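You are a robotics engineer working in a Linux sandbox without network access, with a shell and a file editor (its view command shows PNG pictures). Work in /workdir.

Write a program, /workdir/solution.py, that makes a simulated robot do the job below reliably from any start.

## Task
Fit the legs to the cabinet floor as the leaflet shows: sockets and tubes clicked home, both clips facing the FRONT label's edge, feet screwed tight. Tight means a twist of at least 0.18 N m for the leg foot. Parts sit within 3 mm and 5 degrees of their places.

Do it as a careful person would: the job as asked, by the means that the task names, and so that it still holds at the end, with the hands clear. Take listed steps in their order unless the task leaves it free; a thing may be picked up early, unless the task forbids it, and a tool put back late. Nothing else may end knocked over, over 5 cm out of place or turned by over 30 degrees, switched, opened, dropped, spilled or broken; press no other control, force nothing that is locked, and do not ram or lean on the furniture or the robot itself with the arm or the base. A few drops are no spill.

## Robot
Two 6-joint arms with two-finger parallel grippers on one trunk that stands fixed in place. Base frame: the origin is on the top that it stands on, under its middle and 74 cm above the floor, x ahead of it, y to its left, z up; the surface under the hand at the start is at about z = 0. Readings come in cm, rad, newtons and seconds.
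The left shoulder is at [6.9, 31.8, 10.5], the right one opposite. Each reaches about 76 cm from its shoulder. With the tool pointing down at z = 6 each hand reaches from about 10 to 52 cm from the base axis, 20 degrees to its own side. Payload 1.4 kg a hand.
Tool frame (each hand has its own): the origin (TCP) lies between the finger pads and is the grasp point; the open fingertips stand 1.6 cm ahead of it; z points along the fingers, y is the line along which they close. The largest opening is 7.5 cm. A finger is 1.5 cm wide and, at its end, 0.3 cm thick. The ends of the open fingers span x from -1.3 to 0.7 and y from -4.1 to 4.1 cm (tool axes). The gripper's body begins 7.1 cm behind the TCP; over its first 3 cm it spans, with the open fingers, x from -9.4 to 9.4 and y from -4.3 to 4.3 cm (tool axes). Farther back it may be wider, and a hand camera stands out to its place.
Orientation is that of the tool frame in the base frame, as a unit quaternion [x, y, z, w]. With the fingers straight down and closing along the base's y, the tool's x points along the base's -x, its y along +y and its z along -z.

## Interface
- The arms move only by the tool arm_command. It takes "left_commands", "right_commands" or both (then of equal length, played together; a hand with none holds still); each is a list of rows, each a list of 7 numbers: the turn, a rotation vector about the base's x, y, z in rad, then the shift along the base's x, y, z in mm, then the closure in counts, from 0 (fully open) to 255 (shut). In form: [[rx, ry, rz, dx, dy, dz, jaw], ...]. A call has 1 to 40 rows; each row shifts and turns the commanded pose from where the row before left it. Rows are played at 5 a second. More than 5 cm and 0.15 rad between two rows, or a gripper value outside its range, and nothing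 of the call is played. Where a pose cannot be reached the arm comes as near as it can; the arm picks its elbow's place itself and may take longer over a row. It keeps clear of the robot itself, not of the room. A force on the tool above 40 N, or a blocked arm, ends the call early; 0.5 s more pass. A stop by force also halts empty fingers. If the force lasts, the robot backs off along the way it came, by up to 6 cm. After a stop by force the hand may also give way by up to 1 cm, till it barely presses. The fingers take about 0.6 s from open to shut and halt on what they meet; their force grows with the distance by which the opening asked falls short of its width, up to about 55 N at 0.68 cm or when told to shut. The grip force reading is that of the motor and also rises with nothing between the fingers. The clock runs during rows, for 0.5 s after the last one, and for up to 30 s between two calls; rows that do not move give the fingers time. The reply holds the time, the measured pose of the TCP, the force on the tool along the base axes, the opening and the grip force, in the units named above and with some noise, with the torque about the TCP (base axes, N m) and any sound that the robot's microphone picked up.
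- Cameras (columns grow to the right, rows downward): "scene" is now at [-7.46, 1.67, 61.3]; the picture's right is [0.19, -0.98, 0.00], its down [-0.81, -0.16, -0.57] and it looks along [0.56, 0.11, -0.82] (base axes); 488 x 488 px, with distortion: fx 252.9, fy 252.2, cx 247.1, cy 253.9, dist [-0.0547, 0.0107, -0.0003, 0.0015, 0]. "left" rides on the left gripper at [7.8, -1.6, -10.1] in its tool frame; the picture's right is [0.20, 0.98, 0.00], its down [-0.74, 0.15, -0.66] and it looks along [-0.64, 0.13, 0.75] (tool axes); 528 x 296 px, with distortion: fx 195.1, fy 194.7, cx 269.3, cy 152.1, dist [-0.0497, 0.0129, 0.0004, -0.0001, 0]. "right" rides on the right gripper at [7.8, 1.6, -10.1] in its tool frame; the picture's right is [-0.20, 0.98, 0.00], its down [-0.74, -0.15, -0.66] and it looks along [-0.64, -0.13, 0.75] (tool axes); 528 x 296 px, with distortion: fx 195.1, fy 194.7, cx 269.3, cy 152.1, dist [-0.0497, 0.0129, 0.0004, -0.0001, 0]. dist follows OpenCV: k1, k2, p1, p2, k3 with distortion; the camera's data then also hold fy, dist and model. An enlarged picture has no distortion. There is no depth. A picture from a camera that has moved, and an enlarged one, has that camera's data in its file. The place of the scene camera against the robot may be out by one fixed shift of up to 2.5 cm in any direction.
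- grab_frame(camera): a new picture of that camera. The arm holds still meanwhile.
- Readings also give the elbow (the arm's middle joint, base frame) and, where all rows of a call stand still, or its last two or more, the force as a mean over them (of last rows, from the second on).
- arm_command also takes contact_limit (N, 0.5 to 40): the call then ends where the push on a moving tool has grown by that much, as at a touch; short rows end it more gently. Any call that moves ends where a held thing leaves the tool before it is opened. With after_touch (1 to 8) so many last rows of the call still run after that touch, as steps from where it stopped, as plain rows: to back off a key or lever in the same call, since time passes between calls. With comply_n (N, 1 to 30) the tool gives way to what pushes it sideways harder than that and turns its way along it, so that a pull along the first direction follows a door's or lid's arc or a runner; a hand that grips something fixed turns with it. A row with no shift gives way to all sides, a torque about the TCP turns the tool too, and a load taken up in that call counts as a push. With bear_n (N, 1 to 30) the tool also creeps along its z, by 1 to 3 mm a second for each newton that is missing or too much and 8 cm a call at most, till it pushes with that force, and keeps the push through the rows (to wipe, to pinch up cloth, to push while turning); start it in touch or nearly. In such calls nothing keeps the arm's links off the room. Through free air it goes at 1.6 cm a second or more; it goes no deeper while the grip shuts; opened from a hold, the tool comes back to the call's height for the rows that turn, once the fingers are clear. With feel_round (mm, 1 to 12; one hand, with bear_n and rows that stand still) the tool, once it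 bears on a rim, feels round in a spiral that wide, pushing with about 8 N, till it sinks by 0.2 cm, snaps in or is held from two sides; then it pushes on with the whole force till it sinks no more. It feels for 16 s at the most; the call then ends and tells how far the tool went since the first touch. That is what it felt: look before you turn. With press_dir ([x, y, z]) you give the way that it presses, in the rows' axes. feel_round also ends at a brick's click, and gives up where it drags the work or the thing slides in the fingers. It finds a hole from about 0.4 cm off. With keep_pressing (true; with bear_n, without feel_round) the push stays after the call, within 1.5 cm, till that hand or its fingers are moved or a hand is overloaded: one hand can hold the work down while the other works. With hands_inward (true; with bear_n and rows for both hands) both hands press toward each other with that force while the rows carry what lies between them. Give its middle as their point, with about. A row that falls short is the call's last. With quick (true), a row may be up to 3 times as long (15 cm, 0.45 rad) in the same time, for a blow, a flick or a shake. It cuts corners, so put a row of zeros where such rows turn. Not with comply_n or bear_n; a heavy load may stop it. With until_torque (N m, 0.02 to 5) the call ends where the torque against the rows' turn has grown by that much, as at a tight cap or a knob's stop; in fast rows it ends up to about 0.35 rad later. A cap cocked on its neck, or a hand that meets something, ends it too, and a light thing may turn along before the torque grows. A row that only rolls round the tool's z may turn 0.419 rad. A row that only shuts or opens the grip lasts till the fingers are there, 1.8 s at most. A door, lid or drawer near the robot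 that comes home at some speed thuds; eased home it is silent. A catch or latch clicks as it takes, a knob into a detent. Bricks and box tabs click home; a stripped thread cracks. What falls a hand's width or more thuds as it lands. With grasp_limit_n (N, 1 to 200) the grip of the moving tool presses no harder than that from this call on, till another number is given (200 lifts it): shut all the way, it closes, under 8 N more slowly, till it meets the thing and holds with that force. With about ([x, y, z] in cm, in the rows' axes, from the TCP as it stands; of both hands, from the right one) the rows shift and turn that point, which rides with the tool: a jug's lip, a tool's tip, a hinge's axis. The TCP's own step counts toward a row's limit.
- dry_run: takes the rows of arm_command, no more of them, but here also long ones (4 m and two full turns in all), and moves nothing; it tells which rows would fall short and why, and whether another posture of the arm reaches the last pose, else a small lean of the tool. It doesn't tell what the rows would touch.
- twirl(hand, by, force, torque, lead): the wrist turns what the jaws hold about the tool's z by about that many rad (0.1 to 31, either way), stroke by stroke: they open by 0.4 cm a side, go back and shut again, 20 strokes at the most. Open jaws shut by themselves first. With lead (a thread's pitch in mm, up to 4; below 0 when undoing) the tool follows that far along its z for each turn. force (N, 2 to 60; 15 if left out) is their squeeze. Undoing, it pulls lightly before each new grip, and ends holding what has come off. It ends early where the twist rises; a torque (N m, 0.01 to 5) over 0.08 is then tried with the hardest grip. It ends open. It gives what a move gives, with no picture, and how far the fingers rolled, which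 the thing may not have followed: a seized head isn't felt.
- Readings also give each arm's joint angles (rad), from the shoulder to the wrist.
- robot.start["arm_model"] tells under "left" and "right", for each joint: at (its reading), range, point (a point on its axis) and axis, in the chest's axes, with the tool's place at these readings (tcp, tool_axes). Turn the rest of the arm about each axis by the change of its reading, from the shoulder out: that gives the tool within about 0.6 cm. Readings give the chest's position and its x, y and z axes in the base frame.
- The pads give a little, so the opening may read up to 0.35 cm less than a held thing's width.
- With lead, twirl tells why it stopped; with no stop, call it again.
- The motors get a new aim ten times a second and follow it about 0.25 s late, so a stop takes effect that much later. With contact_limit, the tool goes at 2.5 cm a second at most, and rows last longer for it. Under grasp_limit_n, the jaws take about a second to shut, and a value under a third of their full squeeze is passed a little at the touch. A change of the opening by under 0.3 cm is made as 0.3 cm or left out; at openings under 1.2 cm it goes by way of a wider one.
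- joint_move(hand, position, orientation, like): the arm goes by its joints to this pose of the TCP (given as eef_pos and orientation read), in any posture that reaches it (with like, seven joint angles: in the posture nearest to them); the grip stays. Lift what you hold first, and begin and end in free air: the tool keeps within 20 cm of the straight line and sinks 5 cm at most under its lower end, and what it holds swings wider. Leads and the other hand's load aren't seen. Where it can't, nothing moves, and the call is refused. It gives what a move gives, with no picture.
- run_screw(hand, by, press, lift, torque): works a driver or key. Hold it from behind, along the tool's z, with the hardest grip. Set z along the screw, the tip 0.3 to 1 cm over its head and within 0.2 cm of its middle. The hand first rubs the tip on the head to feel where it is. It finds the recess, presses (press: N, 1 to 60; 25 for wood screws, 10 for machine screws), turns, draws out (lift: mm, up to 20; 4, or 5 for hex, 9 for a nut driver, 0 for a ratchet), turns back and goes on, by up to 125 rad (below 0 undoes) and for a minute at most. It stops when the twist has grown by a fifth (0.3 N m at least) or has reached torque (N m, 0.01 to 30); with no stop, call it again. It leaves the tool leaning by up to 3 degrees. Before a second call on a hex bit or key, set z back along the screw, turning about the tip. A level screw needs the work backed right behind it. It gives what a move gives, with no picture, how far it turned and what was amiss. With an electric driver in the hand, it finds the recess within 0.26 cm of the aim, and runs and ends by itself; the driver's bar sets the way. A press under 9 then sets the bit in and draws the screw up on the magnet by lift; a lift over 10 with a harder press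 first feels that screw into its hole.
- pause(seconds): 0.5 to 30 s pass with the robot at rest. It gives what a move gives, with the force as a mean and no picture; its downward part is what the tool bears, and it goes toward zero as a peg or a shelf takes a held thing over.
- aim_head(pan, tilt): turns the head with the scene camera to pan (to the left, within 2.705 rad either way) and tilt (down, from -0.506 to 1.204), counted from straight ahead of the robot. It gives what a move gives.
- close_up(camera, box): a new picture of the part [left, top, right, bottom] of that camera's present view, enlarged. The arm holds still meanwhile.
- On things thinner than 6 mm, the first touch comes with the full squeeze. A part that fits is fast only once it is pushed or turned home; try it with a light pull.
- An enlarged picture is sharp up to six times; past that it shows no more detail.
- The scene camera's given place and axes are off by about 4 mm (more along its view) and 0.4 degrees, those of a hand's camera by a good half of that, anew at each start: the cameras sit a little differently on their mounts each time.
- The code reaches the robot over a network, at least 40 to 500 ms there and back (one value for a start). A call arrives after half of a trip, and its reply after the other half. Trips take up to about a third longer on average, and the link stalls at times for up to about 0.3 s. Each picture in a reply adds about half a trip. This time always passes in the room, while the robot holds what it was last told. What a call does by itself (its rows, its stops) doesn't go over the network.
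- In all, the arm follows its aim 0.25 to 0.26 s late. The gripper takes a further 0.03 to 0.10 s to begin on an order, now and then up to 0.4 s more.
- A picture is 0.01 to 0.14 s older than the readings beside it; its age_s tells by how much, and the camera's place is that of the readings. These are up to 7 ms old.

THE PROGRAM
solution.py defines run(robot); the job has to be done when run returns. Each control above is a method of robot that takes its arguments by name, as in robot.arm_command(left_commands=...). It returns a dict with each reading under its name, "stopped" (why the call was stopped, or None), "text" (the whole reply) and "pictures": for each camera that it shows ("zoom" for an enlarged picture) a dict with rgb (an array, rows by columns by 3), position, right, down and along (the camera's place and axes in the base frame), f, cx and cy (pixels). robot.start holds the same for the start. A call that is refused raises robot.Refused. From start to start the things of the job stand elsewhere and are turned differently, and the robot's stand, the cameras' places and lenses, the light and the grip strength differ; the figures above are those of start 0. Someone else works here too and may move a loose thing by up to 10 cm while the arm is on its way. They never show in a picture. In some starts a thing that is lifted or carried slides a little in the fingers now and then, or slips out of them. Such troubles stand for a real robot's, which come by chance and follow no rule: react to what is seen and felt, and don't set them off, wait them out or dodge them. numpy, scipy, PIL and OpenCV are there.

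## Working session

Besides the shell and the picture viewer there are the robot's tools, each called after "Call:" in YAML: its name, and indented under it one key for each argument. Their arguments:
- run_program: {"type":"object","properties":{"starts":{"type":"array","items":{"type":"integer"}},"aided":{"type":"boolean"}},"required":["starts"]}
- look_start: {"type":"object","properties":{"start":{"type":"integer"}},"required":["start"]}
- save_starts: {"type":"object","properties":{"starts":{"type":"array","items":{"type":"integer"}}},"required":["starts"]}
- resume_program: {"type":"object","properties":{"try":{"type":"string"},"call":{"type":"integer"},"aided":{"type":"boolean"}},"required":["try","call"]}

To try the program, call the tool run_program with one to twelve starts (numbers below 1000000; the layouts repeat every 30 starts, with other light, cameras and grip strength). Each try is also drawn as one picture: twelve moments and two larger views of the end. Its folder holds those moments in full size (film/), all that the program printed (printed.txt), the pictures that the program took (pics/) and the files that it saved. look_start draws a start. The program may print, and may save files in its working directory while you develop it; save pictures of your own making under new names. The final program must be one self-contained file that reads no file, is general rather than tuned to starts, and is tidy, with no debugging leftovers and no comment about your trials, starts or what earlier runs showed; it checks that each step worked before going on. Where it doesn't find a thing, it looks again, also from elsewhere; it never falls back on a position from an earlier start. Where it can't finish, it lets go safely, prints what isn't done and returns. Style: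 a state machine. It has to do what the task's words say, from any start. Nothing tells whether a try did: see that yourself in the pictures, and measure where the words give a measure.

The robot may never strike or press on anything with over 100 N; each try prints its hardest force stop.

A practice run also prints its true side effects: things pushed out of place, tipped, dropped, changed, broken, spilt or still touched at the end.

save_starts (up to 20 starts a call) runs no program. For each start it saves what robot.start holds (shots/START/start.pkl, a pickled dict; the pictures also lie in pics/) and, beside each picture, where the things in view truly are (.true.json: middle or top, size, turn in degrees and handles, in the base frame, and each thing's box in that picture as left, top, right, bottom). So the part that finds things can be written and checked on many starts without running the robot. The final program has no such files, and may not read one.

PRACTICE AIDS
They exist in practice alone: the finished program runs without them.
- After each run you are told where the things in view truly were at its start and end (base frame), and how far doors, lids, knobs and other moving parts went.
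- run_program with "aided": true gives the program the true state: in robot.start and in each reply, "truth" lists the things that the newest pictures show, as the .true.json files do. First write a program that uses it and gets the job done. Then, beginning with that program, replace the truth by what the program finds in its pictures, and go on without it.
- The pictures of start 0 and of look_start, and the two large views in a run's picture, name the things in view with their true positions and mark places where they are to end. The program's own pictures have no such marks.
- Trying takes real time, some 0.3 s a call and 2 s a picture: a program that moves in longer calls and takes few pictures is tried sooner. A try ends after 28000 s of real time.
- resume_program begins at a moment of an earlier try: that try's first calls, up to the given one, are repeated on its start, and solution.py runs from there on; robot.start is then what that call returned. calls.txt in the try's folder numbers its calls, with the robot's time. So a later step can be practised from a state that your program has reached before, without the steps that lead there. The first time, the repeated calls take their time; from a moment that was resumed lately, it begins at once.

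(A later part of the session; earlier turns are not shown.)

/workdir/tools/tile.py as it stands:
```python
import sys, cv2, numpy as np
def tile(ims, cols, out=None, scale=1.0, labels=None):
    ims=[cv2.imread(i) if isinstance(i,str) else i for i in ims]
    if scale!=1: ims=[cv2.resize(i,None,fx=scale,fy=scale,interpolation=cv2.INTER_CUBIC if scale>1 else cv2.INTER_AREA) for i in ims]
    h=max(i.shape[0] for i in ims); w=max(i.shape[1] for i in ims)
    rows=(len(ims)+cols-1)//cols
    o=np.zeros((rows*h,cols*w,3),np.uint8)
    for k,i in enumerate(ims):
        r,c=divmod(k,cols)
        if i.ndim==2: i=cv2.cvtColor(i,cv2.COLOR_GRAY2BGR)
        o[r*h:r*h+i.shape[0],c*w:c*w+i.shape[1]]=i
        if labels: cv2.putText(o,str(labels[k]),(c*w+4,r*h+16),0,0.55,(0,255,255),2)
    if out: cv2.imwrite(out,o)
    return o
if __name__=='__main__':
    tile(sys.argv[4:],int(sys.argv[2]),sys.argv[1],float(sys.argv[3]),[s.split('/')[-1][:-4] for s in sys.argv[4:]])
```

View /workdir/view/a.png

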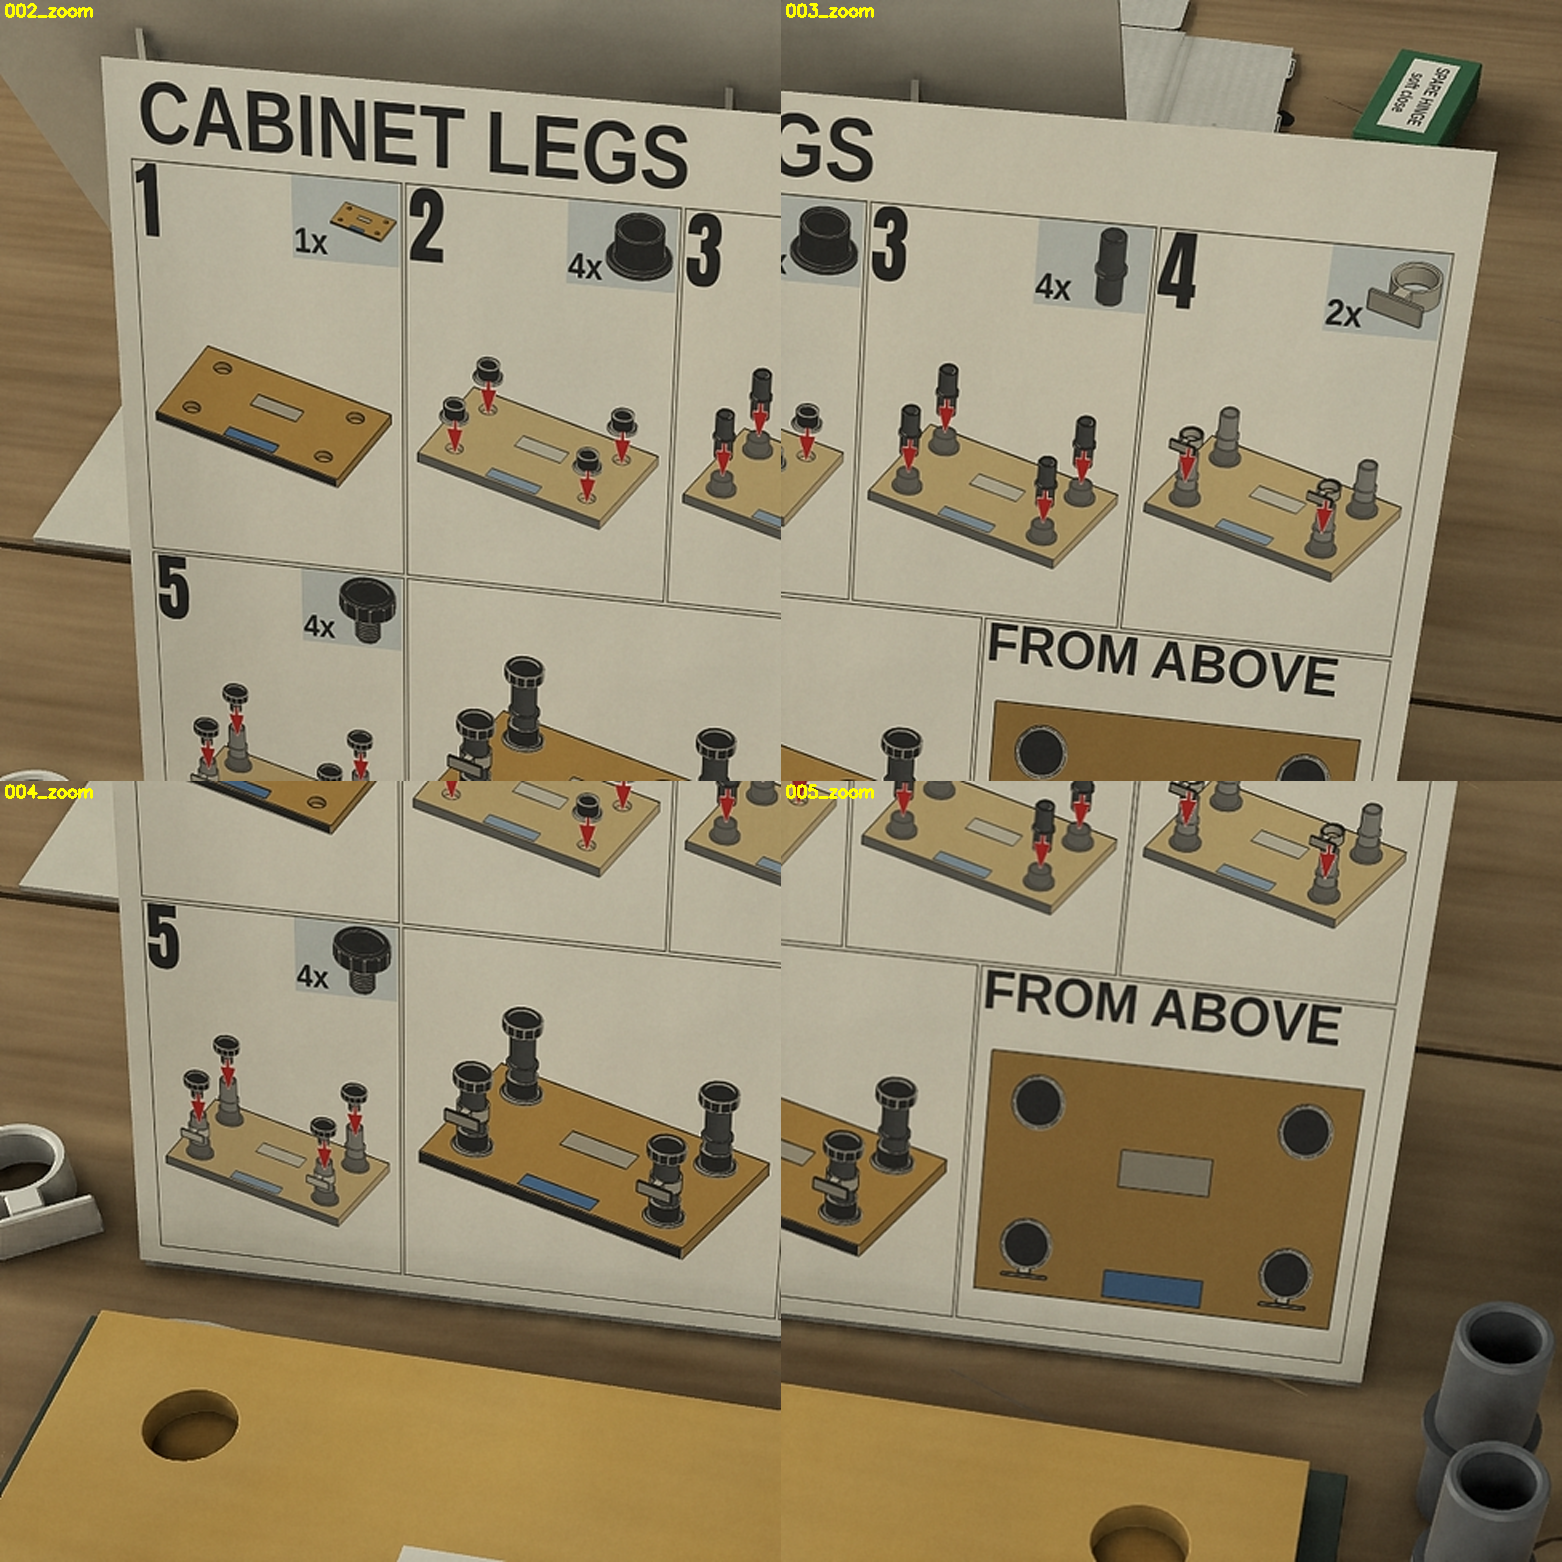

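View /workdir/view/b.png

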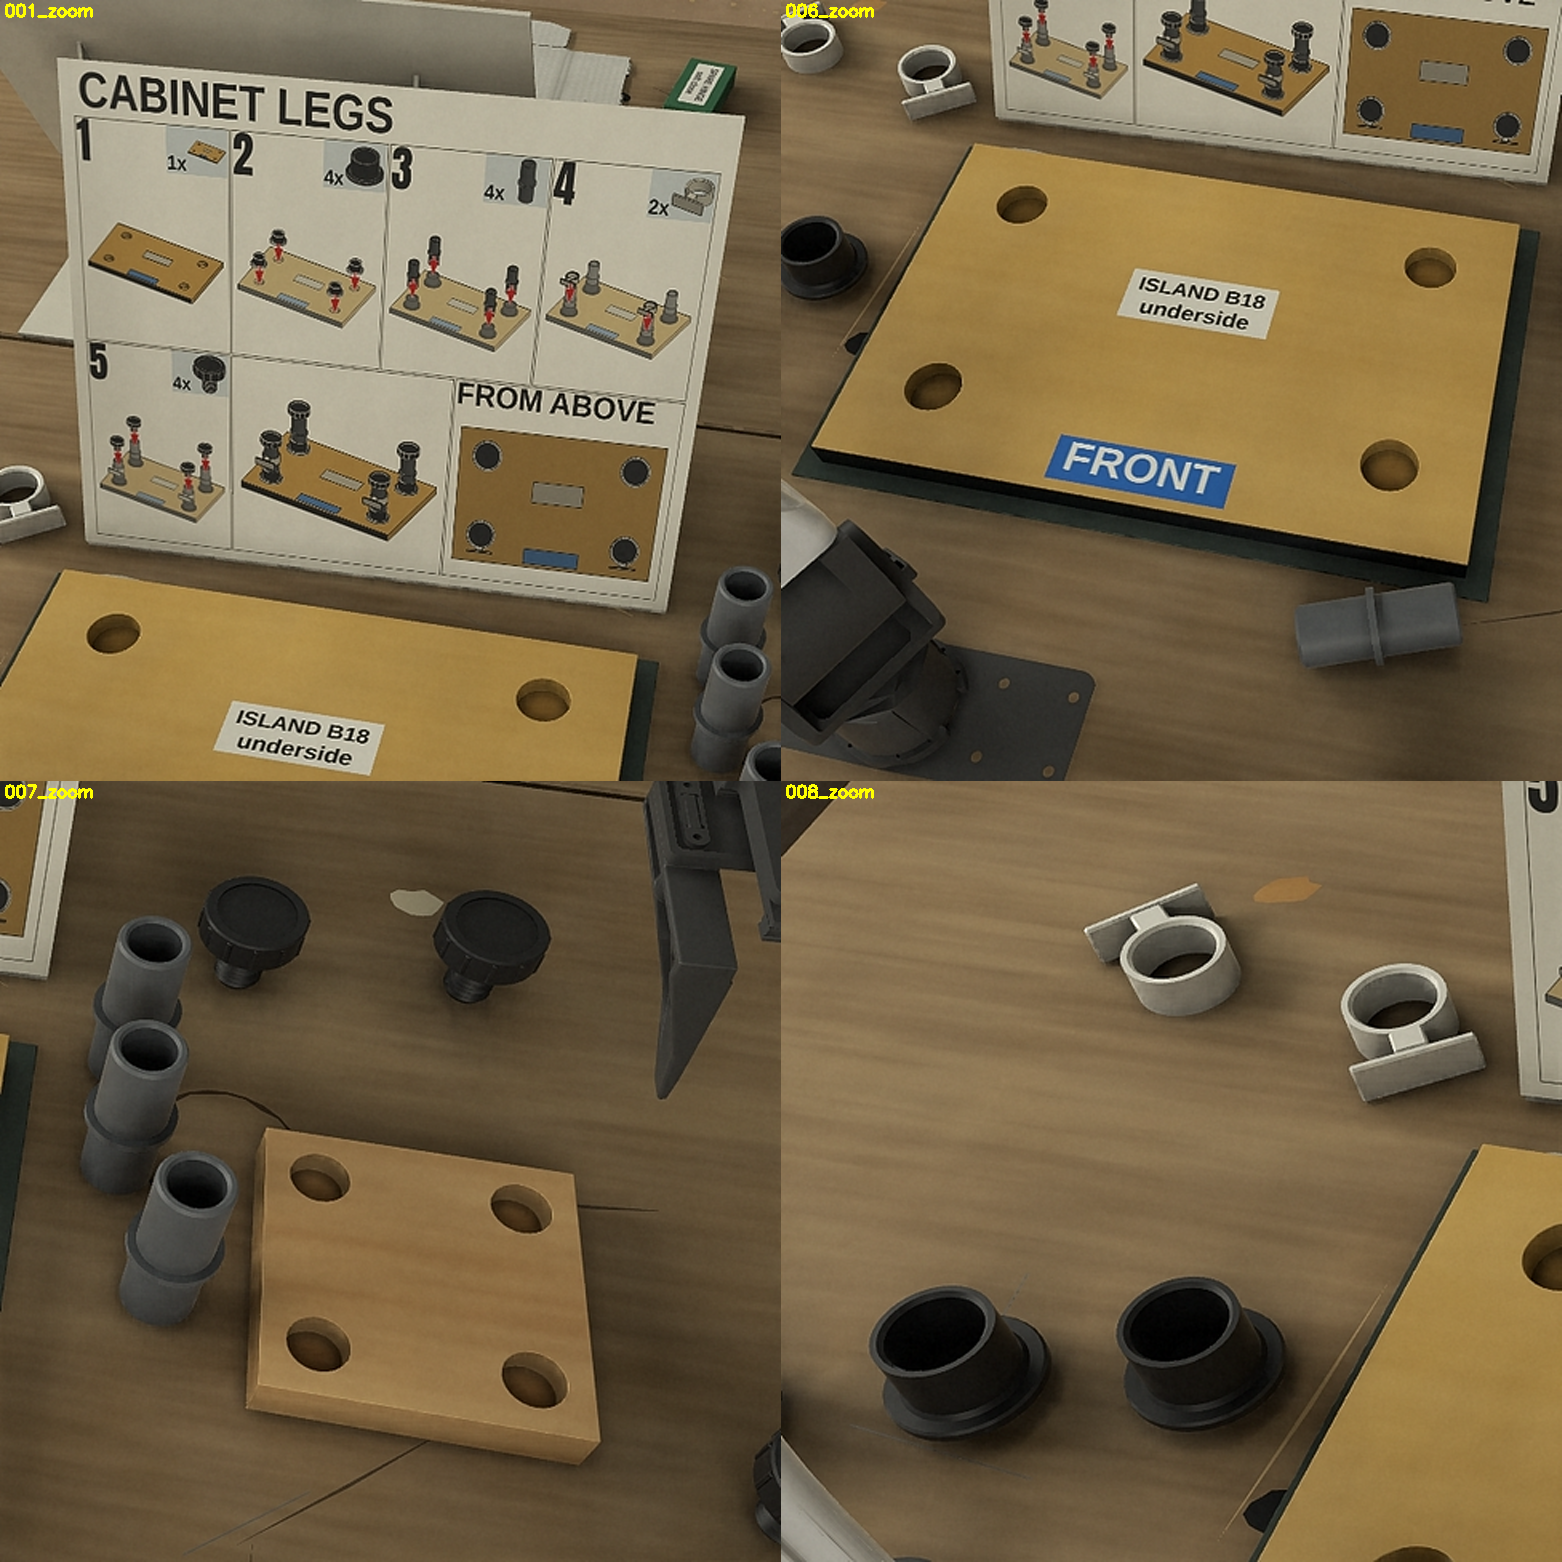

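View /workdir/runs/003_start0/film.png

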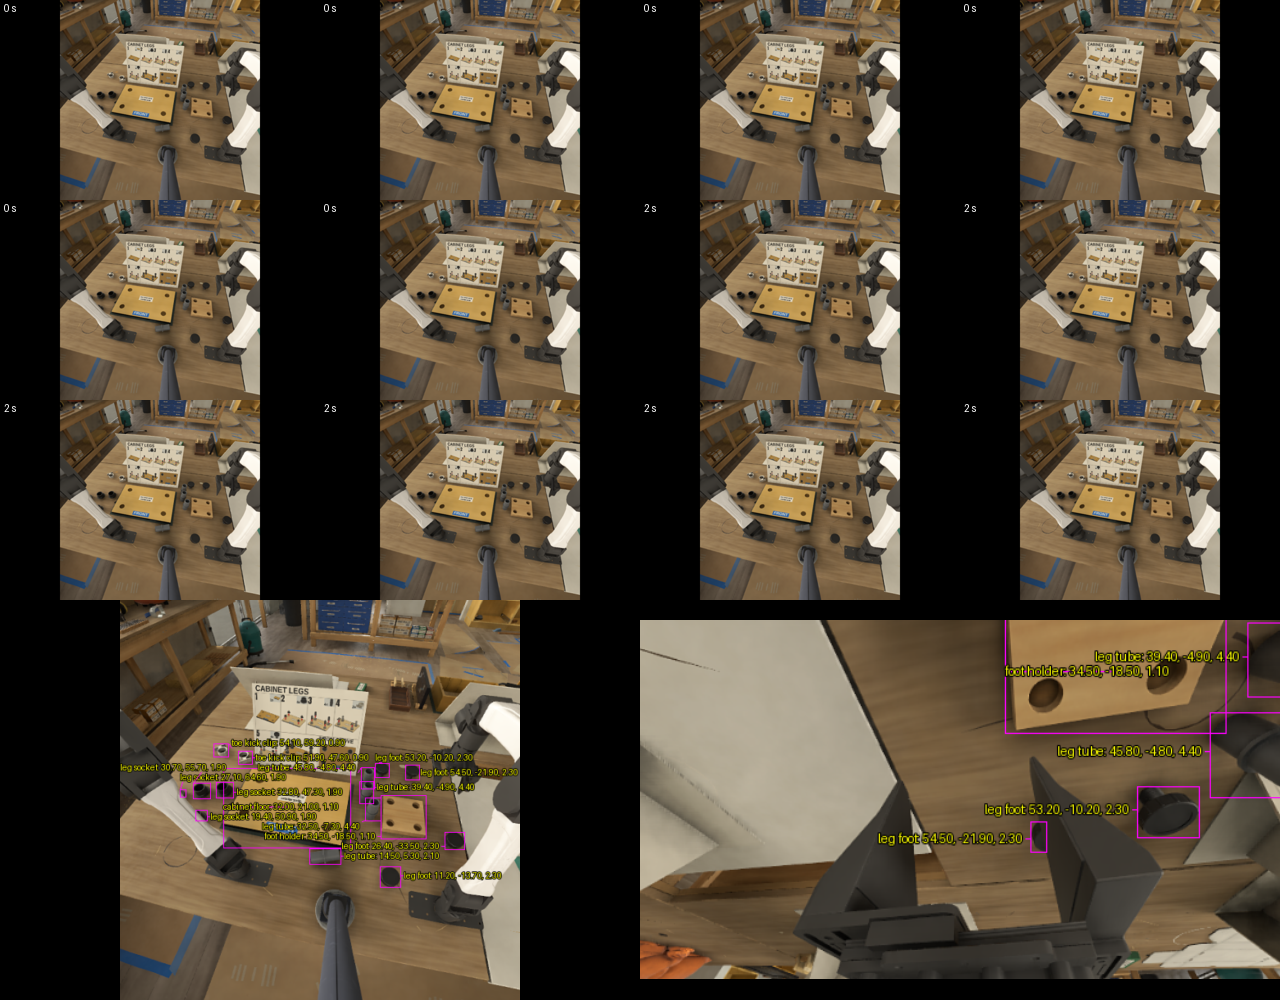

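```bash
cd /workdir; python3 -c "
import json,pickle
for s in range(20):
    T={}
    for c in ('scene','left','right'):
        for t in json.load(open(f'shots/{s}/pics/000_{c}.true.json'))['things']:
            T[(t['name'],tuple(t['centre']))]=t
    d=pickle.load(open(f'shots/{s}/start.pkl','rb'))
    print('== start',s,'L',d['left_eef_pos'],'R',d['right_eef_pos'],'cam',d['pictures']['scene']['position'],d['pictures']['scene']['f'],d['pictures']['left']['f'],d['chest position'], d['head pan, tilt'], 'sh', d['arm_model']['left']['point'][0], d['arm_model']['right']['point'][0])
    names=sorted(set(k[0] for k in T))
    for n in names:
        print('  ',n,' '.join(f\"{t['centre']}y{t['yaw']:.0f}\"+(f\"T{t['tilt']}\" if t['tilt'] else '') for k,t in T.items() if k[0]==n), set(tuple(t['size']) for k,t in T.items() if k[0]==n))
"
```

```text
== start 0 L [18.82, 63.04, 10.72] R [39.77, -29.32, 12.18] cam [-7.46  1.67 61.3 ] 252.9 195.1 [0.02, 0.02, 10.5] [0.192, 0.962] sh [6.0, 30.0, -4.09] [6.0, -30.0, -4.09]
   cabinet floor [32.0, 21.0, 1.1]y-90 {(40.0, 26.0, 1.8)}
   foot holder [34.5, -18.5, 1.1]y-90 {(14.0, 14.0, 2.2)}
   leg foot [26.4, -33.5, 2.3]y7 [11.2, -13.7, 2.3]y25 [53.2, -10.2, 2.3]y92 [54.5, -21.9, 2.3]y148 {(5.4, 5.4, 4.6)}
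   leg socket [19.4, 50.9, 1.9]y71 [27.1, 64.6, 1.9]y-88 [32.8, 47.3, 1.9]y-88 [30.7, 55.7, 1.9]y-69 {(5.8, 5.8, 3.7)}
   leg tube [14.5, 5.3, 2.1]y108T84 [32.5, -7.3, 4.4]y-105 [39.4, -4.9, 4.4]y-99 [45.8, -4.8, 4.4]y-89 {(4.2, 4.2, 8.8)}
   toe kick clip [51.9, 47.6, 0.9]y-55 [54.1, 59.2, 0.9]y138 {(5.2, 5.9, 1.8)}
== start 1 L [39.89, 29.33, 12.31] R [28.94, -43.81, 12.53] cam [-8.46 -2.83 60.65] 271.7 195.1 [-0.0, 0.0, 10.51] [-0.36, 1.038] sh [6.0, 30.0, -4.09] [6.0, -30.0, -4.09]
   cabinet floor [32.0, -19.0, 1.1]y-90 {(40.0, 26.0, 1.8)}
   foot holder [34.5, -58.5, 1.1]y-90 {(14.0, 14.0, 2.2)}
   leg foot [18.2, -64.0, 2.3]y167 [38.6, -73.5, 2.3]y11 [57.5, -56.6, 2.3]y-163 [8.7, -44.2, 2.3]y-53 {(5.4, 5.4, 4.6)}
   leg socket [15.9, 11.9, 1.9]y129 [19.9, 23.3, 1.9]y-104 [27.1, 9.1, 1.9]y-85 [30.2, 21.9, 1.9]y-117 {(5.8, 5.8, 3.7)}
   leg tube [24.1, -47.1, 4.4]y-77 [32.4, -45.6, 4.4]y-110 [39.5, -47.2, 4.4]y-90 [51.8, -45.4, 4.4]y-80 {(4.2, 4.2, 8.8)}
   toe kick clip [42.4, 10.3, 0.9]y61 [53.5, 19.7, 0.9]y-142 {(5.2, 5.9, 1.8)}
== start 2 L [39.65, 29.35, 11.35] R [23.46, -49.84, 11.99] cam [-8.59 -2.77 60.52] 225.5 195.1 [-0.01, -0.01, 10.51] [-0.358, 1.056] sh [6.0, 30.0, -4.09] [6.0, -30.0, -4.09]
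   cabinet floor [32.0, -19.0, 1.1]y-90 {(40.0, 26.0, 1.8)}
   foot holder [34.5, -58.5, 1.1]y-90 {(14.0, 14.0, 2.2)}
   leg foot [23.1, -70.6, 2.3]y13 [52.1, -70.6, 2.3]y-129 [61.4, -51.7, 2.3]y11 [20.7, -59.0, 2.3]y74 {(5.4, 5.4, 4.6)}
   leg socket [13.3, 9.1, 1.9]y-4 [15.0, 19.6, 1.9]y-115 [24.4, 9.1, 1.9]y-17 [29.1, 22.0, 1.9]y-76 {(5.8, 5.8, 3.7)}
   leg tube [23.8, -46.2, 4.4]y-84 [31.8, -45.9, 4.4]y-95 [40.0, -44.0, 2.1]y26T84 [49.8, -45.6, 4.4]y-83 {(4.2, 4.2, 8.8)}
   toe kick clip [46.9, 7.9, 0.9]y-84 [33.7, 11.4, 0.9]y-148 {(5.2, 5.9, 1.8)}
== start 3 L [39.67, 29.38, 11.26] R [22.43, -50.65, 11.99] cam [-7.46 -3.44 61.87] 250.7 195.1 [-0.01, 0.0, 10.5] [-0.382, 0.897] sh [6.0, 30.0, -4.09] [6.0, -30.0, -4.09]
   cabinet floor [32.0, -19.0, 1.1]y-90 {(40.0, 26.0, 1.8)}
   foot holder [34.5, -58.5, 1.1]y-90 {(14.0, 14.0, 2.2)}
   leg foot [10.5, -47.8, 2.3]y24 [50.6, -57.8, 2.3]y69 [22.6, -63.9, 2.3]y124 [50.2, -69.9, 2.3]y161 {(5.4, 5.4, 4.6)}
   leg socket [18.5, 8.4, 1.9]y-102 [24.2, 18.6, 1.9]y-157 [30.0, 9.1, 1.9]y-90 [36.1, 18.7, 1.9]y-90 {(5.8, 5.8, 3.7)}
   leg tube [24.8, -45.8, 4.4]y-86 [32.6, -44.6, 4.4]y-97 [39.0, -45.7, 4.4]y-87 [50.8, -45.9, 2.1]y100T84 {(4.2, 4.2, 8.8)}
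   toe kick clip [44.4, 10.1, 0.9]y40 [53.9, 18.0, 0.9]y-170 {(5.2, 5.9, 1.8)}
== start 4 L [39.66, 29.34, 11.34] R [23.34, -49.91, 12.03] cam [-8.99 -2.9  60.24] 227.5 195.1 [-0.01, 0.02, 10.5] [-0.393, 1.091] sh [6.0, 30.0, -4.09] [6.0, -30.0, -4.09]
   cabinet floor [32.0, -19.0, 1.1]y-90 {(40.0, 26.0, 1.8)}
   foot holder [34.5, -58.5, 1.1]y-90 {(14.0, 14.0, 2.2)}
   leg foot [16.7, -57.5, 2.3]y-114 [50.8, -56.9, 2.3]y10 [12.4, -68.4, 2.3]y-75 [39.9, -73.6, 2.3]y-50 {(5.4, 5.4, 4.6)}
   leg socket [21.3, 10.0, 1.9]y-82 [25.1, 21.9, 1.9]y-91 [34.3, 9.8, 1.9]y99 [33.1, 21.8, 1.9]y102 {(5.8, 5.8, 3.7)}
   leg tube [21.8, -45.5, 2.1]y116T84 [30.9, -45.1, 4.4]y-86 [39.0, -45.6, 4.4]y-77 [47.8, -46.0, 2.1]y-170T84 {(4.2, 4.2, 8.8)}
   toe kick clip [50.2, 9.2, 0.9]y-54 [43.3, 19.6, 0.9]y-168 {(5.2, 5.9, 1.8)}
== start 5 L [39.78, 29.34, 11.45] R [22.34, -50.71, 12.05] cam [-8.15 -3.18 61.05] 258.8 195.1 [0.01, 0.02, 10.5] [-0.386, 0.99] sh [6.0, 30.0, -4.09] [6.0, -30.0, -4.09]
   cabinet floor [32.0, -19.0, 1.1]y-90 {(40.0, 26.0, 1.8)}
   foot holder [34.5, -58.5, 1.1]y-90 {(14.0, 14.0, 2.2)}
   leg foot [58.0, -46.1, 2.3]y-97 [9.6, -54.9, 2.3]y-157 [18.7, -71.5, 2.3]y71 [50.5, -66.8, 2.3]y-150 {(5.4, 5.4, 4.6)}
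   leg socket [24.5, 7.8, 1.9]y-97 [14.8, 14.1, 1.9]y-83 [35.0, 10.9, 1.9]y-96 [24.2, 20.3, 1.9]y-76 {(5.8, 5.8, 3.7)}
   leg tube [16.8, -45.4, 4.4]y-101 [31.5, -45.7, 4.4]y-94 [38.6, -46.8, 2.1]y137T84 [47.0, -48.3, 4.4]y-75 {(4.2, 4.2, 8.8)}
   toe kick clip [44.4, 11.4, 0.9]y-35 [49.3, 21.2, 0.9]y-65 {(5.2, 5.9, 1.8)}
== start 6 L [39.8, 29.46, 11.22] R [22.91, -50.29, 11.96] cam [-7.37 -3.48 62.  ] 244.6 195.1 [-0.01, 0.01, 10.5] [-0.384, 0.883] sh [6.0, 30.0, -4.09] [6.0, -30.0, -4.09]
   cabinet floor [32.0, -19.0, 1.1]y-90 {(40.0, 26.0, 1.8)}
   foot holder [34.5, -58.5, 1.1]y-90 {(14.0, 14.0, 2.2)}
   leg foot [20.9, -52.4, 2.3]y18 [53.7, -53.7, 2.3]y24 [12.1, -62.9, 2.3]y64 [58.1, -63.4, 2.3]y135 {(5.4, 5.4, 4.6)}
   leg socket [20.1, 11.2, 1.9]y-82 [21.9, 23.0, 1.9]y-67 [36.4, 8.2, 1.9]y-102 [35.4, 17.0, 1.9]y-67 {(5.8, 5.8, 3.7)}
   leg tube [22.6, -45.3, 4.4]y-86 [30.8, -44.7, 4.4]y-99 [37.2, -47.3, 4.4]y-93 [49.5, -44.3, 4.4]y-72 {(4.2, 4.2, 8.8)}
   toe kick clip [45.4, 9.1, 0.9]y-55 [54.3, 11.3, 0.9]y89 {(5.2, 5.9, 1.8)}
== start 7 L [39.8, 29.4, 12.38] R [24.22, -49.31, 12.11] cam [-8.79 -3.2  60.5 ] 256.5 195.1 [-0.0, -0.01, 10.5] [-0.417, 1.058] sh [6.0, 30.0, -4.09] [6.0, -30.0, -4.09]
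   cabinet floor [27.0, -19.0, 1.1]y-90 {(40.0, 26.0, 1.8)}
   foot holder [29.5, -58.5, 1.1]y-90 {(14.0, 14.0, 2.2)}
   leg foot [11.9, -50.7, 2.3]y-79 [1.1, -57.1, 2.3]y-17 [42.5, -54.0, 2.3]y-118 {(5.4, 5.4, 4.6)}
   leg leaflet [54.6, -23.3, 13.3]y-89 {(42.0, 19.3, 26.5)}
   leg socket [18.2, 11.1, 1.9]y-82 [13.1, 19.3, 1.9]y78 [31.3, 9.0, 1.9]y-96 [26.6, 25.4, 1.9]y149 {(5.8, 5.8, 3.7)}
   leg tube [20.2, -46.5, 4.4]y-89 [27.6, -47.9, 4.4]y-90 [35.3, -45.2, 4.4]y-91 [41.0, -45.8, 4.4]y-90 {(4.2, 4.2, 8.8)}
   toe kick clip [46.6, 9.1, 0.9]y-44 [38.9, 25.0, 0.9]y-131 {(5.2, 5.9, 1.8)}
== start 8 L [39.76, 29.33, 11.42] R [22.91, -50.17, 11.98] cam [-7.35 -3.06 61.84] 211.9 195.1 [-0.0, -0.01, 10.5] [-0.34, 0.901] sh [6.0, 30.0, -4.09] [6.0, -30.0, -4.09]
   cabinet floor [32.0, -19.0, 1.1]y-90 {(40.0, 26.0, 1.8)}
   foot holder [34.5, -58.5, 1.1]y-90 {(14.0, 14.0, 2.2)}
   leg foot [12.1, -52.1, 2.3]y-39 [53.6, -58.1, 2.3]y124 [39.0, -54.0, 3.3]y-90 [47.9, -68.8, 2.3]y-81 {(5.4, 5.4, 4.6)}
   leg socket [26.4, 8.7, 1.9]y-125 [25.8, 21.1, 1.9]y-126 [35.6, 10.6, 1.9]y-104 [34.8, 20.8, 1.9]y-98 {(5.8, 5.8, 3.7)}
   leg tube [19.0, -44.4, 4.4]y-99 [27.5, -45.1, 4.4]y-105 [38.4, -46.6, 4.4]y-90 [49.8, -47.4, 4.4]y-120 {(4.2, 4.2, 8.8)}
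   toe kick clip [52.8, 9.5, 0.9]y-60 [57.7, 19.0, 0.9]y-112 {(5.2, 5.9, 1.8)}
== start 9 L [39.53, 29.4, 11.85] R [38.7, -44.51, 12.47] cam [-7.97 -1.65 60.79] 281.1 195.1 [-0.01, -0.0, 10.51] [-0.202, 1.021] sh [6.0, 30.0, -4.09] [6.0, -30.0, -4.09]
   cabinet floor [32.0, -14.0, 1.1]y-90 {(40.0, 26.0, 1.8)}
   foot holder [31.6, -53.9, 1.1]y-98 {(14.0, 14.0, 2.2)}
   leg foot [26.6, -57.7, 3.3]y-98 [45.8, -62.1, 2.3]y55 [45.2, -51.7, 2.3]y66 {(5.4, 5.4, 4.6)}
   leg leaflet [58.8, -12.8, 13.3]y-92 {(42.0, 19.3, 26.5)}
   leg socket [22.3, 13.8, 1.9]y-121 [24.2, 29.7, 1.9]y-121 [34.7, 14.8, 1.9]y-12 [33.9, 28.3, 1.9]y70 {(5.8, 5.8, 3.7)}
   leg tube [26.2, -41.9, 4.4]y-90 [32.3, -41.4, 4.4]y-94 [39.0, -40.8, 4.4]y-90 [49.4, -40.4, 4.4]y-81 {(4.2, 4.2, 8.8)}
   toe kick clip [45.4, 14.1, 0.9]y-55 [55.6, 19.0, 0.9]y-125 {(5.2, 5.9, 1.8)}
== start 10 L [39.78, 29.34, 11.26] R [39.85, -29.4, 12.14] cam [-7.46 -2.35 61.47] 256.4 195.1 [0.0, -0.0, 10.49] [-0.269, 0.942] sh [6.0, 30.0, -4.09] [6.0, -30.0, -4.09]
   cabinet floor [32.0, -9.0, 1.1]y-90 {(40.0, 26.0, 1.8)}
   foot holder [34.5, -48.5, 1.1]y-90 {(14.0, 14.0, 2.2)}
   leg foot [13.5, -20.0, 2.0]y30T63 [13.9, -42.4, 2.3]y-116 [15.6, -54.4, 2.3]y24 [54.4, -49.1, 2.3]y11 {(5.4, 5.4, 4.6)}
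   leg socket [20.8, 19.1, 1.9]y-77 [24.7, 32.1, 1.9]y-67 [32.4, 20.4, 1.9]y173 [37.0, 29.1, 1.9]y-99 {(5.8, 5.8, 3.7)}
   leg tube [25.0, -36.2, 4.4]y-89 [31.4, -36.7, 4.4]y-103 [38.6, -34.2, 2.1]y164T84 [51.3, -36.9, 2.1]y-77T84 {(4.2, 4.2, 8.8)}
   toe kick clip [54.1, 17.5, 0.9]y-164 [45.5, 20.9, 0.9]y-107 {(5.2, 5.9, 1.8)}
== start 11 L [39.8, 29.35, 11.46] R [22.57, -50.5, 12.05] cam [-9.17 -2.96 60.13] 248.9 195.1 [-0.02, 0.0, 10.51] [-0.408, 1.107] sh [6.0, 30.0, -4.09] [6.0, -30.0, -4.09]
   cabinet floor [32.0, -19.0, 1.1]y-90 {(40.0, 26.0, 1.8)}
   foot holder [34.5, -58.5, 1.1]y-90 {(14.0, 14.0, 2.2)}
   leg foot [11.0, -44.5, 2.3]y-48 [12.1, -64.0, 2.3]y135 [36.3, -71.1, 2.3]y58 [49.5, -62.8, 2.3]y81 {(5.4, 5.4, 4.6)}
   leg socket [13.8, 8.9, 1.9]y-127 [24.3, 13.1, 1.9]y-102 [33.4, 10.7, 1.9]y40 [31.5, 23.2, 1.9]y-96 {(5.8, 5.8, 3.7)}
   leg tube [25.9, -46.5, 4.4]y-85 [32.5, -46.5, 4.4]y-84 [39.0, -45.8, 4.4]y-90 [49.0, -46.4, 2.1]y67T84 {(4.2, 4.2, 8.8)}
   toe kick clip [47.8, 11.3, 0.9]y-85 [56.3, 18.6, 0.9]y-134 {(5.2, 5.9, 1.8)}
== start 12 L [18.78, 63.06, 10.77] R [39.86, -29.42, 12.19] cam [-7.6   2.06 61.24] 251.4 195.1 [0.0, -0.02, 10.49] [0.241, 0.967] sh [6.0, 30.0, -4.09] [6.0, -30.0, -4.09]
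   cabinet floor [32.0, 21.0, 1.1]y-90 {(40.0, 26.0, 1.8)}
   foot holder [34.5, -18.5, 1.1]y-90 {(14.0, 14.0, 2.2)}
   leg foot [36.8, -32.3, 2.3]y102 [54.1, -16.6, 2.3]y-56 [9.9, -1.4, 2.3]y-124 [13.4, -17.2, 2.3]y13 {(5.4, 5.4, 4.6)}
   leg socket [25.9, 48.2, 1.9]y-93 [16.3, 51.6, 1.9]y-66 [33.6, 48.8, 1.9]y-91 [22.6, 60.2, 1.9]y-97 {(5.8, 5.8, 3.7)}
   leg tube [25.6, -5.8, 2.1]y28T84 [33.1, -6.7, 4.4]y-87 [39.1, -6.1, 4.4]y-89 [51.1, -6.3, 4.4]y-107 {(4.2, 4.2, 8.8)}
   toe kick clip [56.3, 48.0, 0.9]y109 [45.9, 62.2, 0.9]y-130 {(5.2, 5.9, 1.8)}
== start 13 L [39.71, 29.3, 11.6] R [39.75, -29.37, 12.13] cam [-8.54  2.69 60.54] 225.2 195.1 [0.0, 0.02, 10.51] [0.347, 1.052] sh [6.0, 30.0, -4.09] [6.0, -30.0, -4.09]
   cabinet floor [32.0, 21.0, 1.1]y-90 {(40.0, 26.0, 1.8)}
   foot holder [34.5, -18.5, 1.1]y-90 {(14.0, 14.0, 2.2)}
   leg foot [17.0, -26.4, 2.3]y-104 [56.8, -21.2, 2.3]y-152 [30.5, -27.5, 2.3]y-19 [25.4, -13.7, 2.3]y-48 {(5.4, 5.4, 4.6)}
   leg socket [18.0, 49.3, 1.9]y-121 [12.4, 58.9, 1.9]y-87 [29.5, 49.4, 1.9]y-99 [28.4, 59.3, 1.9]y-97 {(5.8, 5.8, 3.7)}
   leg tube [14.9, -4.3, 4.4]y-122 [26.8, -5.7, 4.4]y-82 [33.2, -4.7, 4.4]y-90 [52.4, -4.1, 2.1]y-174T84 {(4.2, 4.2, 8.8)}
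   toe kick clip [42.7, 48.8, 0.9]y-70 [43.4, 58.6, 0.9]y-162 {(5.2, 5.9, 1.8)}
== start 14 L [39.74, 29.41, 11.33] R [39.85, -29.45, 12.18] cam [-7.62 -1.95 61.19] 232.1 195.1 [-0.02, -0.0, 10.48] [-0.23, 0.974] sh [6.0, 30.0, -4.09] [6.0, -30.0, -4.09]
   cabinet floor [32.0, -9.0, 1.1]y-90 {(40.0, 26.0, 1.8)}
   foot holder [34.5, -48.5, 1.1]y-90 {(14.0, 14.0, 2.2)}
   leg foot [16.5, -53.1, 2.3]y73 [54.5, -48.1, 2.3]y-31 [44.7, -43.8, 2.3]y154 [48.1, -62.0, 2.3]y-176 {(5.4, 5.4, 4.6)}
   leg socket [16.5, 20.1, 1.9]y-82 [25.0, 30.7, 1.9]y-172 [33.1, 19.4, 1.9]y-83 [35.5, 31.6, 1.9]y120 {(5.8, 5.8, 3.7)}
   leg tube [20.6, -35.8, 4.4]y-64 [31.4, -37.7, 2.1]y-16T84 [39.7, -36.1, 4.4]y-83 [46.6, -34.9, 4.4]y-101 {(4.2, 4.2, 8.8)}
   toe kick clip [47.4, 19.8, 0.9]y-49 [46.2, 32.0, 0.9]y-171 {(5.2, 5.9, 1.8)}
== start 15 L [39.81, 29.36, 11.34] R [23.47, -49.92, 11.97] cam [-7.05 -2.5  61.98] 205.4 195.1 [-0.01, -0.01, 10.49] [-0.272, 0.887] sh [6.0, 30.0, -4.09] [6.0, -30.0, -4.09]
   cabinet floor [32.0, -19.0, 1.1]y-90 {(40.0, 26.0, 1.8)}
   foot holder [34.5, -58.5, 1.1]y-90 {(14.0, 14.0, 2.2)}
   leg foot [52.6, -57.4, 2.3]y96 [27.4, -71.5, 2.3]y-151 [10.1, -44.4, 2.3]y19 {(5.4, 5.4, 4.6)}
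   leg leaflet [60.2, -23.8, 13.3]y-90 {(42.0, 19.3, 26.5)}
   leg socket [21.7, 11.1, 1.9]y-113 [24.3, 21.8, 1.9]y-89 [31.9, 10.9, 1.9]y-105 [34.3, 20.2, 1.9]y-76 {(5.8, 5.8, 3.7)}
   leg tube [24.0, -46.9, 2.1]y-33T84 [33.0, -45.6, 4.4]y-95 [39.4, -45.6, 4.4]y-89 [47.8, -49.8, 4.4]y-101 {(4.2, 4.2, 8.8)}
   toe kick clip [41.9, 10.6, 0.9]y-68 [47.1, 24.6, 0.9]y-163 {(5.2, 5.9, 1.8)}
== start 16 L [39.76, 29.37, 11.32] R [23.76, -49.62, 11.96] cam [-8.47 -3.23 60.78] 260.8 195.1 [0.01, 0.01, 10.52] [-0.407, 1.023] sh [6.0, 30.0, -4.09] [6.0, -30.0, -4.09]
   cabinet floor [27.0, -19.0, 1.1]y-90 {(40.0, 26.0, 1.8)}
   foot holder [29.5, -58.5, 1.1]y-90 {(14.0, 14.0, 2.2)}
   leg foot [51.7, -49.2, 2.3]y-85 [17.5, -66.3, 2.3]y80 [50.5, -58.5, 2.3]y15 {(5.4, 5.4, 4.6)}
   leg leaflet [54.0, -18.3, 13.3]y-91 {(42.0, 19.3, 26.5)}
   leg socket [13.7, 11.6, 1.9]y-77 [18.5, 22.4, 1.9]y-90 [24.0, 8.2, 1.9]y-70 [29.7, 18.8, 1.9]y-108 {(5.8, 5.8, 3.7)}
   leg tube [15.8, -45.5, 4.4]y-110 [22.9, -46.1, 4.4]y-94 [32.9, -46.8, 2.1]y140T84 [41.7, -49.2, 4.4]y-104 {(4.2, 4.2, 8.8)}
   toe kick clip [35.5, 9.9, 0.9]y-68 [49.1, 12.2, 0.9]y179 {(5.2, 5.9, 1.8)}
== start 17 L [39.82, 29.36, 10.47] R [22.36, -50.55, 12.21] cam [-8.76 -3.08 60.49] 223.2 195.1 [-0.0, -0.02, 10.52] [-0.403, 1.059] sh [6.0, 30.0, -4.09] [6.0, -30.0, -4.09]
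   cabinet floor [32.0, -19.0, 1.1]y-90 {(40.0, 26.0, 1.8)}
   foot holder [34.5, -58.5, 1.1]y-90 {(14.0, 14.0, 2.2)}
   leg foot [55.8, -52.4, 2.3]y1 [15.2, -59.7, 2.3]y35 [22.0, -71.2, 2.3]y-18 [39.8, -72.5, 2.3]y-111 {(5.4, 5.4, 4.6)}
   leg socket [23.9, 9.7, 1.9]y-85 [21.9, 18.3, 1.9]y-68 [32.8, 6.8, 1.9]y-61 [34.4, 20.4, 1.9]y158 {(5.8, 5.8, 3.7)}
   leg tube [21.2, -48.8, 4.4]y-92 [30.3, -45.7, 2.1]y80T84 [38.8, -45.8, 4.4]y-62 [53.9, -44.6, 4.4]y-90 {(4.2, 4.2, 8.8)}
   toe kick clip [51.1, 9.0, 0.9]y-36 [44.3, 21.0, 0.9]y-120 {(5.2, 5.9, 1.8)}
== start 18 L [39.82, 29.44, 11.28] R [23.02, -50.23, 12.02] cam [-8.02 -2.77 61.03] 273.1 195.1 [-0.0, 0.0, 10.51] [-0.333, 0.993] sh [6.0, 30.0, -4.09] [6.0, -30.0, -4.09]
   cabinet floor [32.0, -19.0, 1.1]y-90 {(40.0, 26.0, 1.8)}
   foot holder [30.9, -57.8, 1.1]y-95 {(14.0, 14.0, 2.2)}
   leg foot [57.1, -65.7, 2.3]y-29 [22.4, -59.0, 2.3]y-64 [28.1, -72.5, 2.3]y-78 [55.1, -54.3, 2.3]y0 {(5.4, 5.4, 4.6)}
   leg socket [21.8, 11.0, 1.9]y-79 [22.1, 19.1, 1.9]y-93 [34.8, 7.5, 1.9]y-94 [35.2, 22.8, 1.9]y-87 {(5.8, 5.8, 3.7)}
   leg tube [33.1, -44.8, 2.1]y23T84 [39.0, -45.8, 4.4]y-90 [48.4, -46.3, 4.4]y-84 {(4.2, 4.2, 8.8)}
   toe kick clip [49.8, 8.7, 0.9]y-28 [45.2, 23.9, 0.9]y-130 {(5.2, 5.9, 1.8)}
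== start 19 L [39.85, 29.35, 11.25] R [23.06, -50.17, 12.03] cam [-8.13 -2.97 61.  ] 226.0 195.1 [-0.0, 0.01, 10.5] [-0.361, 0.997] sh [6.0, 30.0, -4.09] [6.0, -30.0, -4.09]
   cabinet floor [32.0, -19.0, 1.1]y-90 {(40.0, 26.0, 1.8)}
   foot holder [34.5, -58.5, 1.1]y-90 {(14.0, 14.0, 2.2)}
   leg foot [48.3, -59.0, 2.3]y160 [14.1, -62.0, 2.3]y-172 [53.1, -46.6, 2.3]y2 {(5.4, 5.4, 4.6)}
   leg socket [23.6, 11.2, 1.9]y-99 [13.7, 14.1, 1.9]y-96 [35.2, 9.9, 1.9]y-101 [28.3, 24.1, 1.9]y71 {(5.8, 5.8, 3.7)}
   leg tube [18.4, -47.9, 2.1]y87T84 [27.1, -46.8, 4.4]y-86 [38.0, -45.7, 4.4]y-108 [45.5, -44.8, 4.4]y-89 {(4.2, 4.2, 8.8)}
   toe kick clip [45.0, 8.8, 0.9]y-53 [57.7, 9.3, 0.9]y-18 {(5.2, 5.9, 1.8)}
```

```bash
cd /workdir; python3 tools/tile.py view/a.png 4 1 shots/{6,7,8,9,10,11,12,13,14,15,16,17}/pics/000_scene.png
```

```text
(no output)
```

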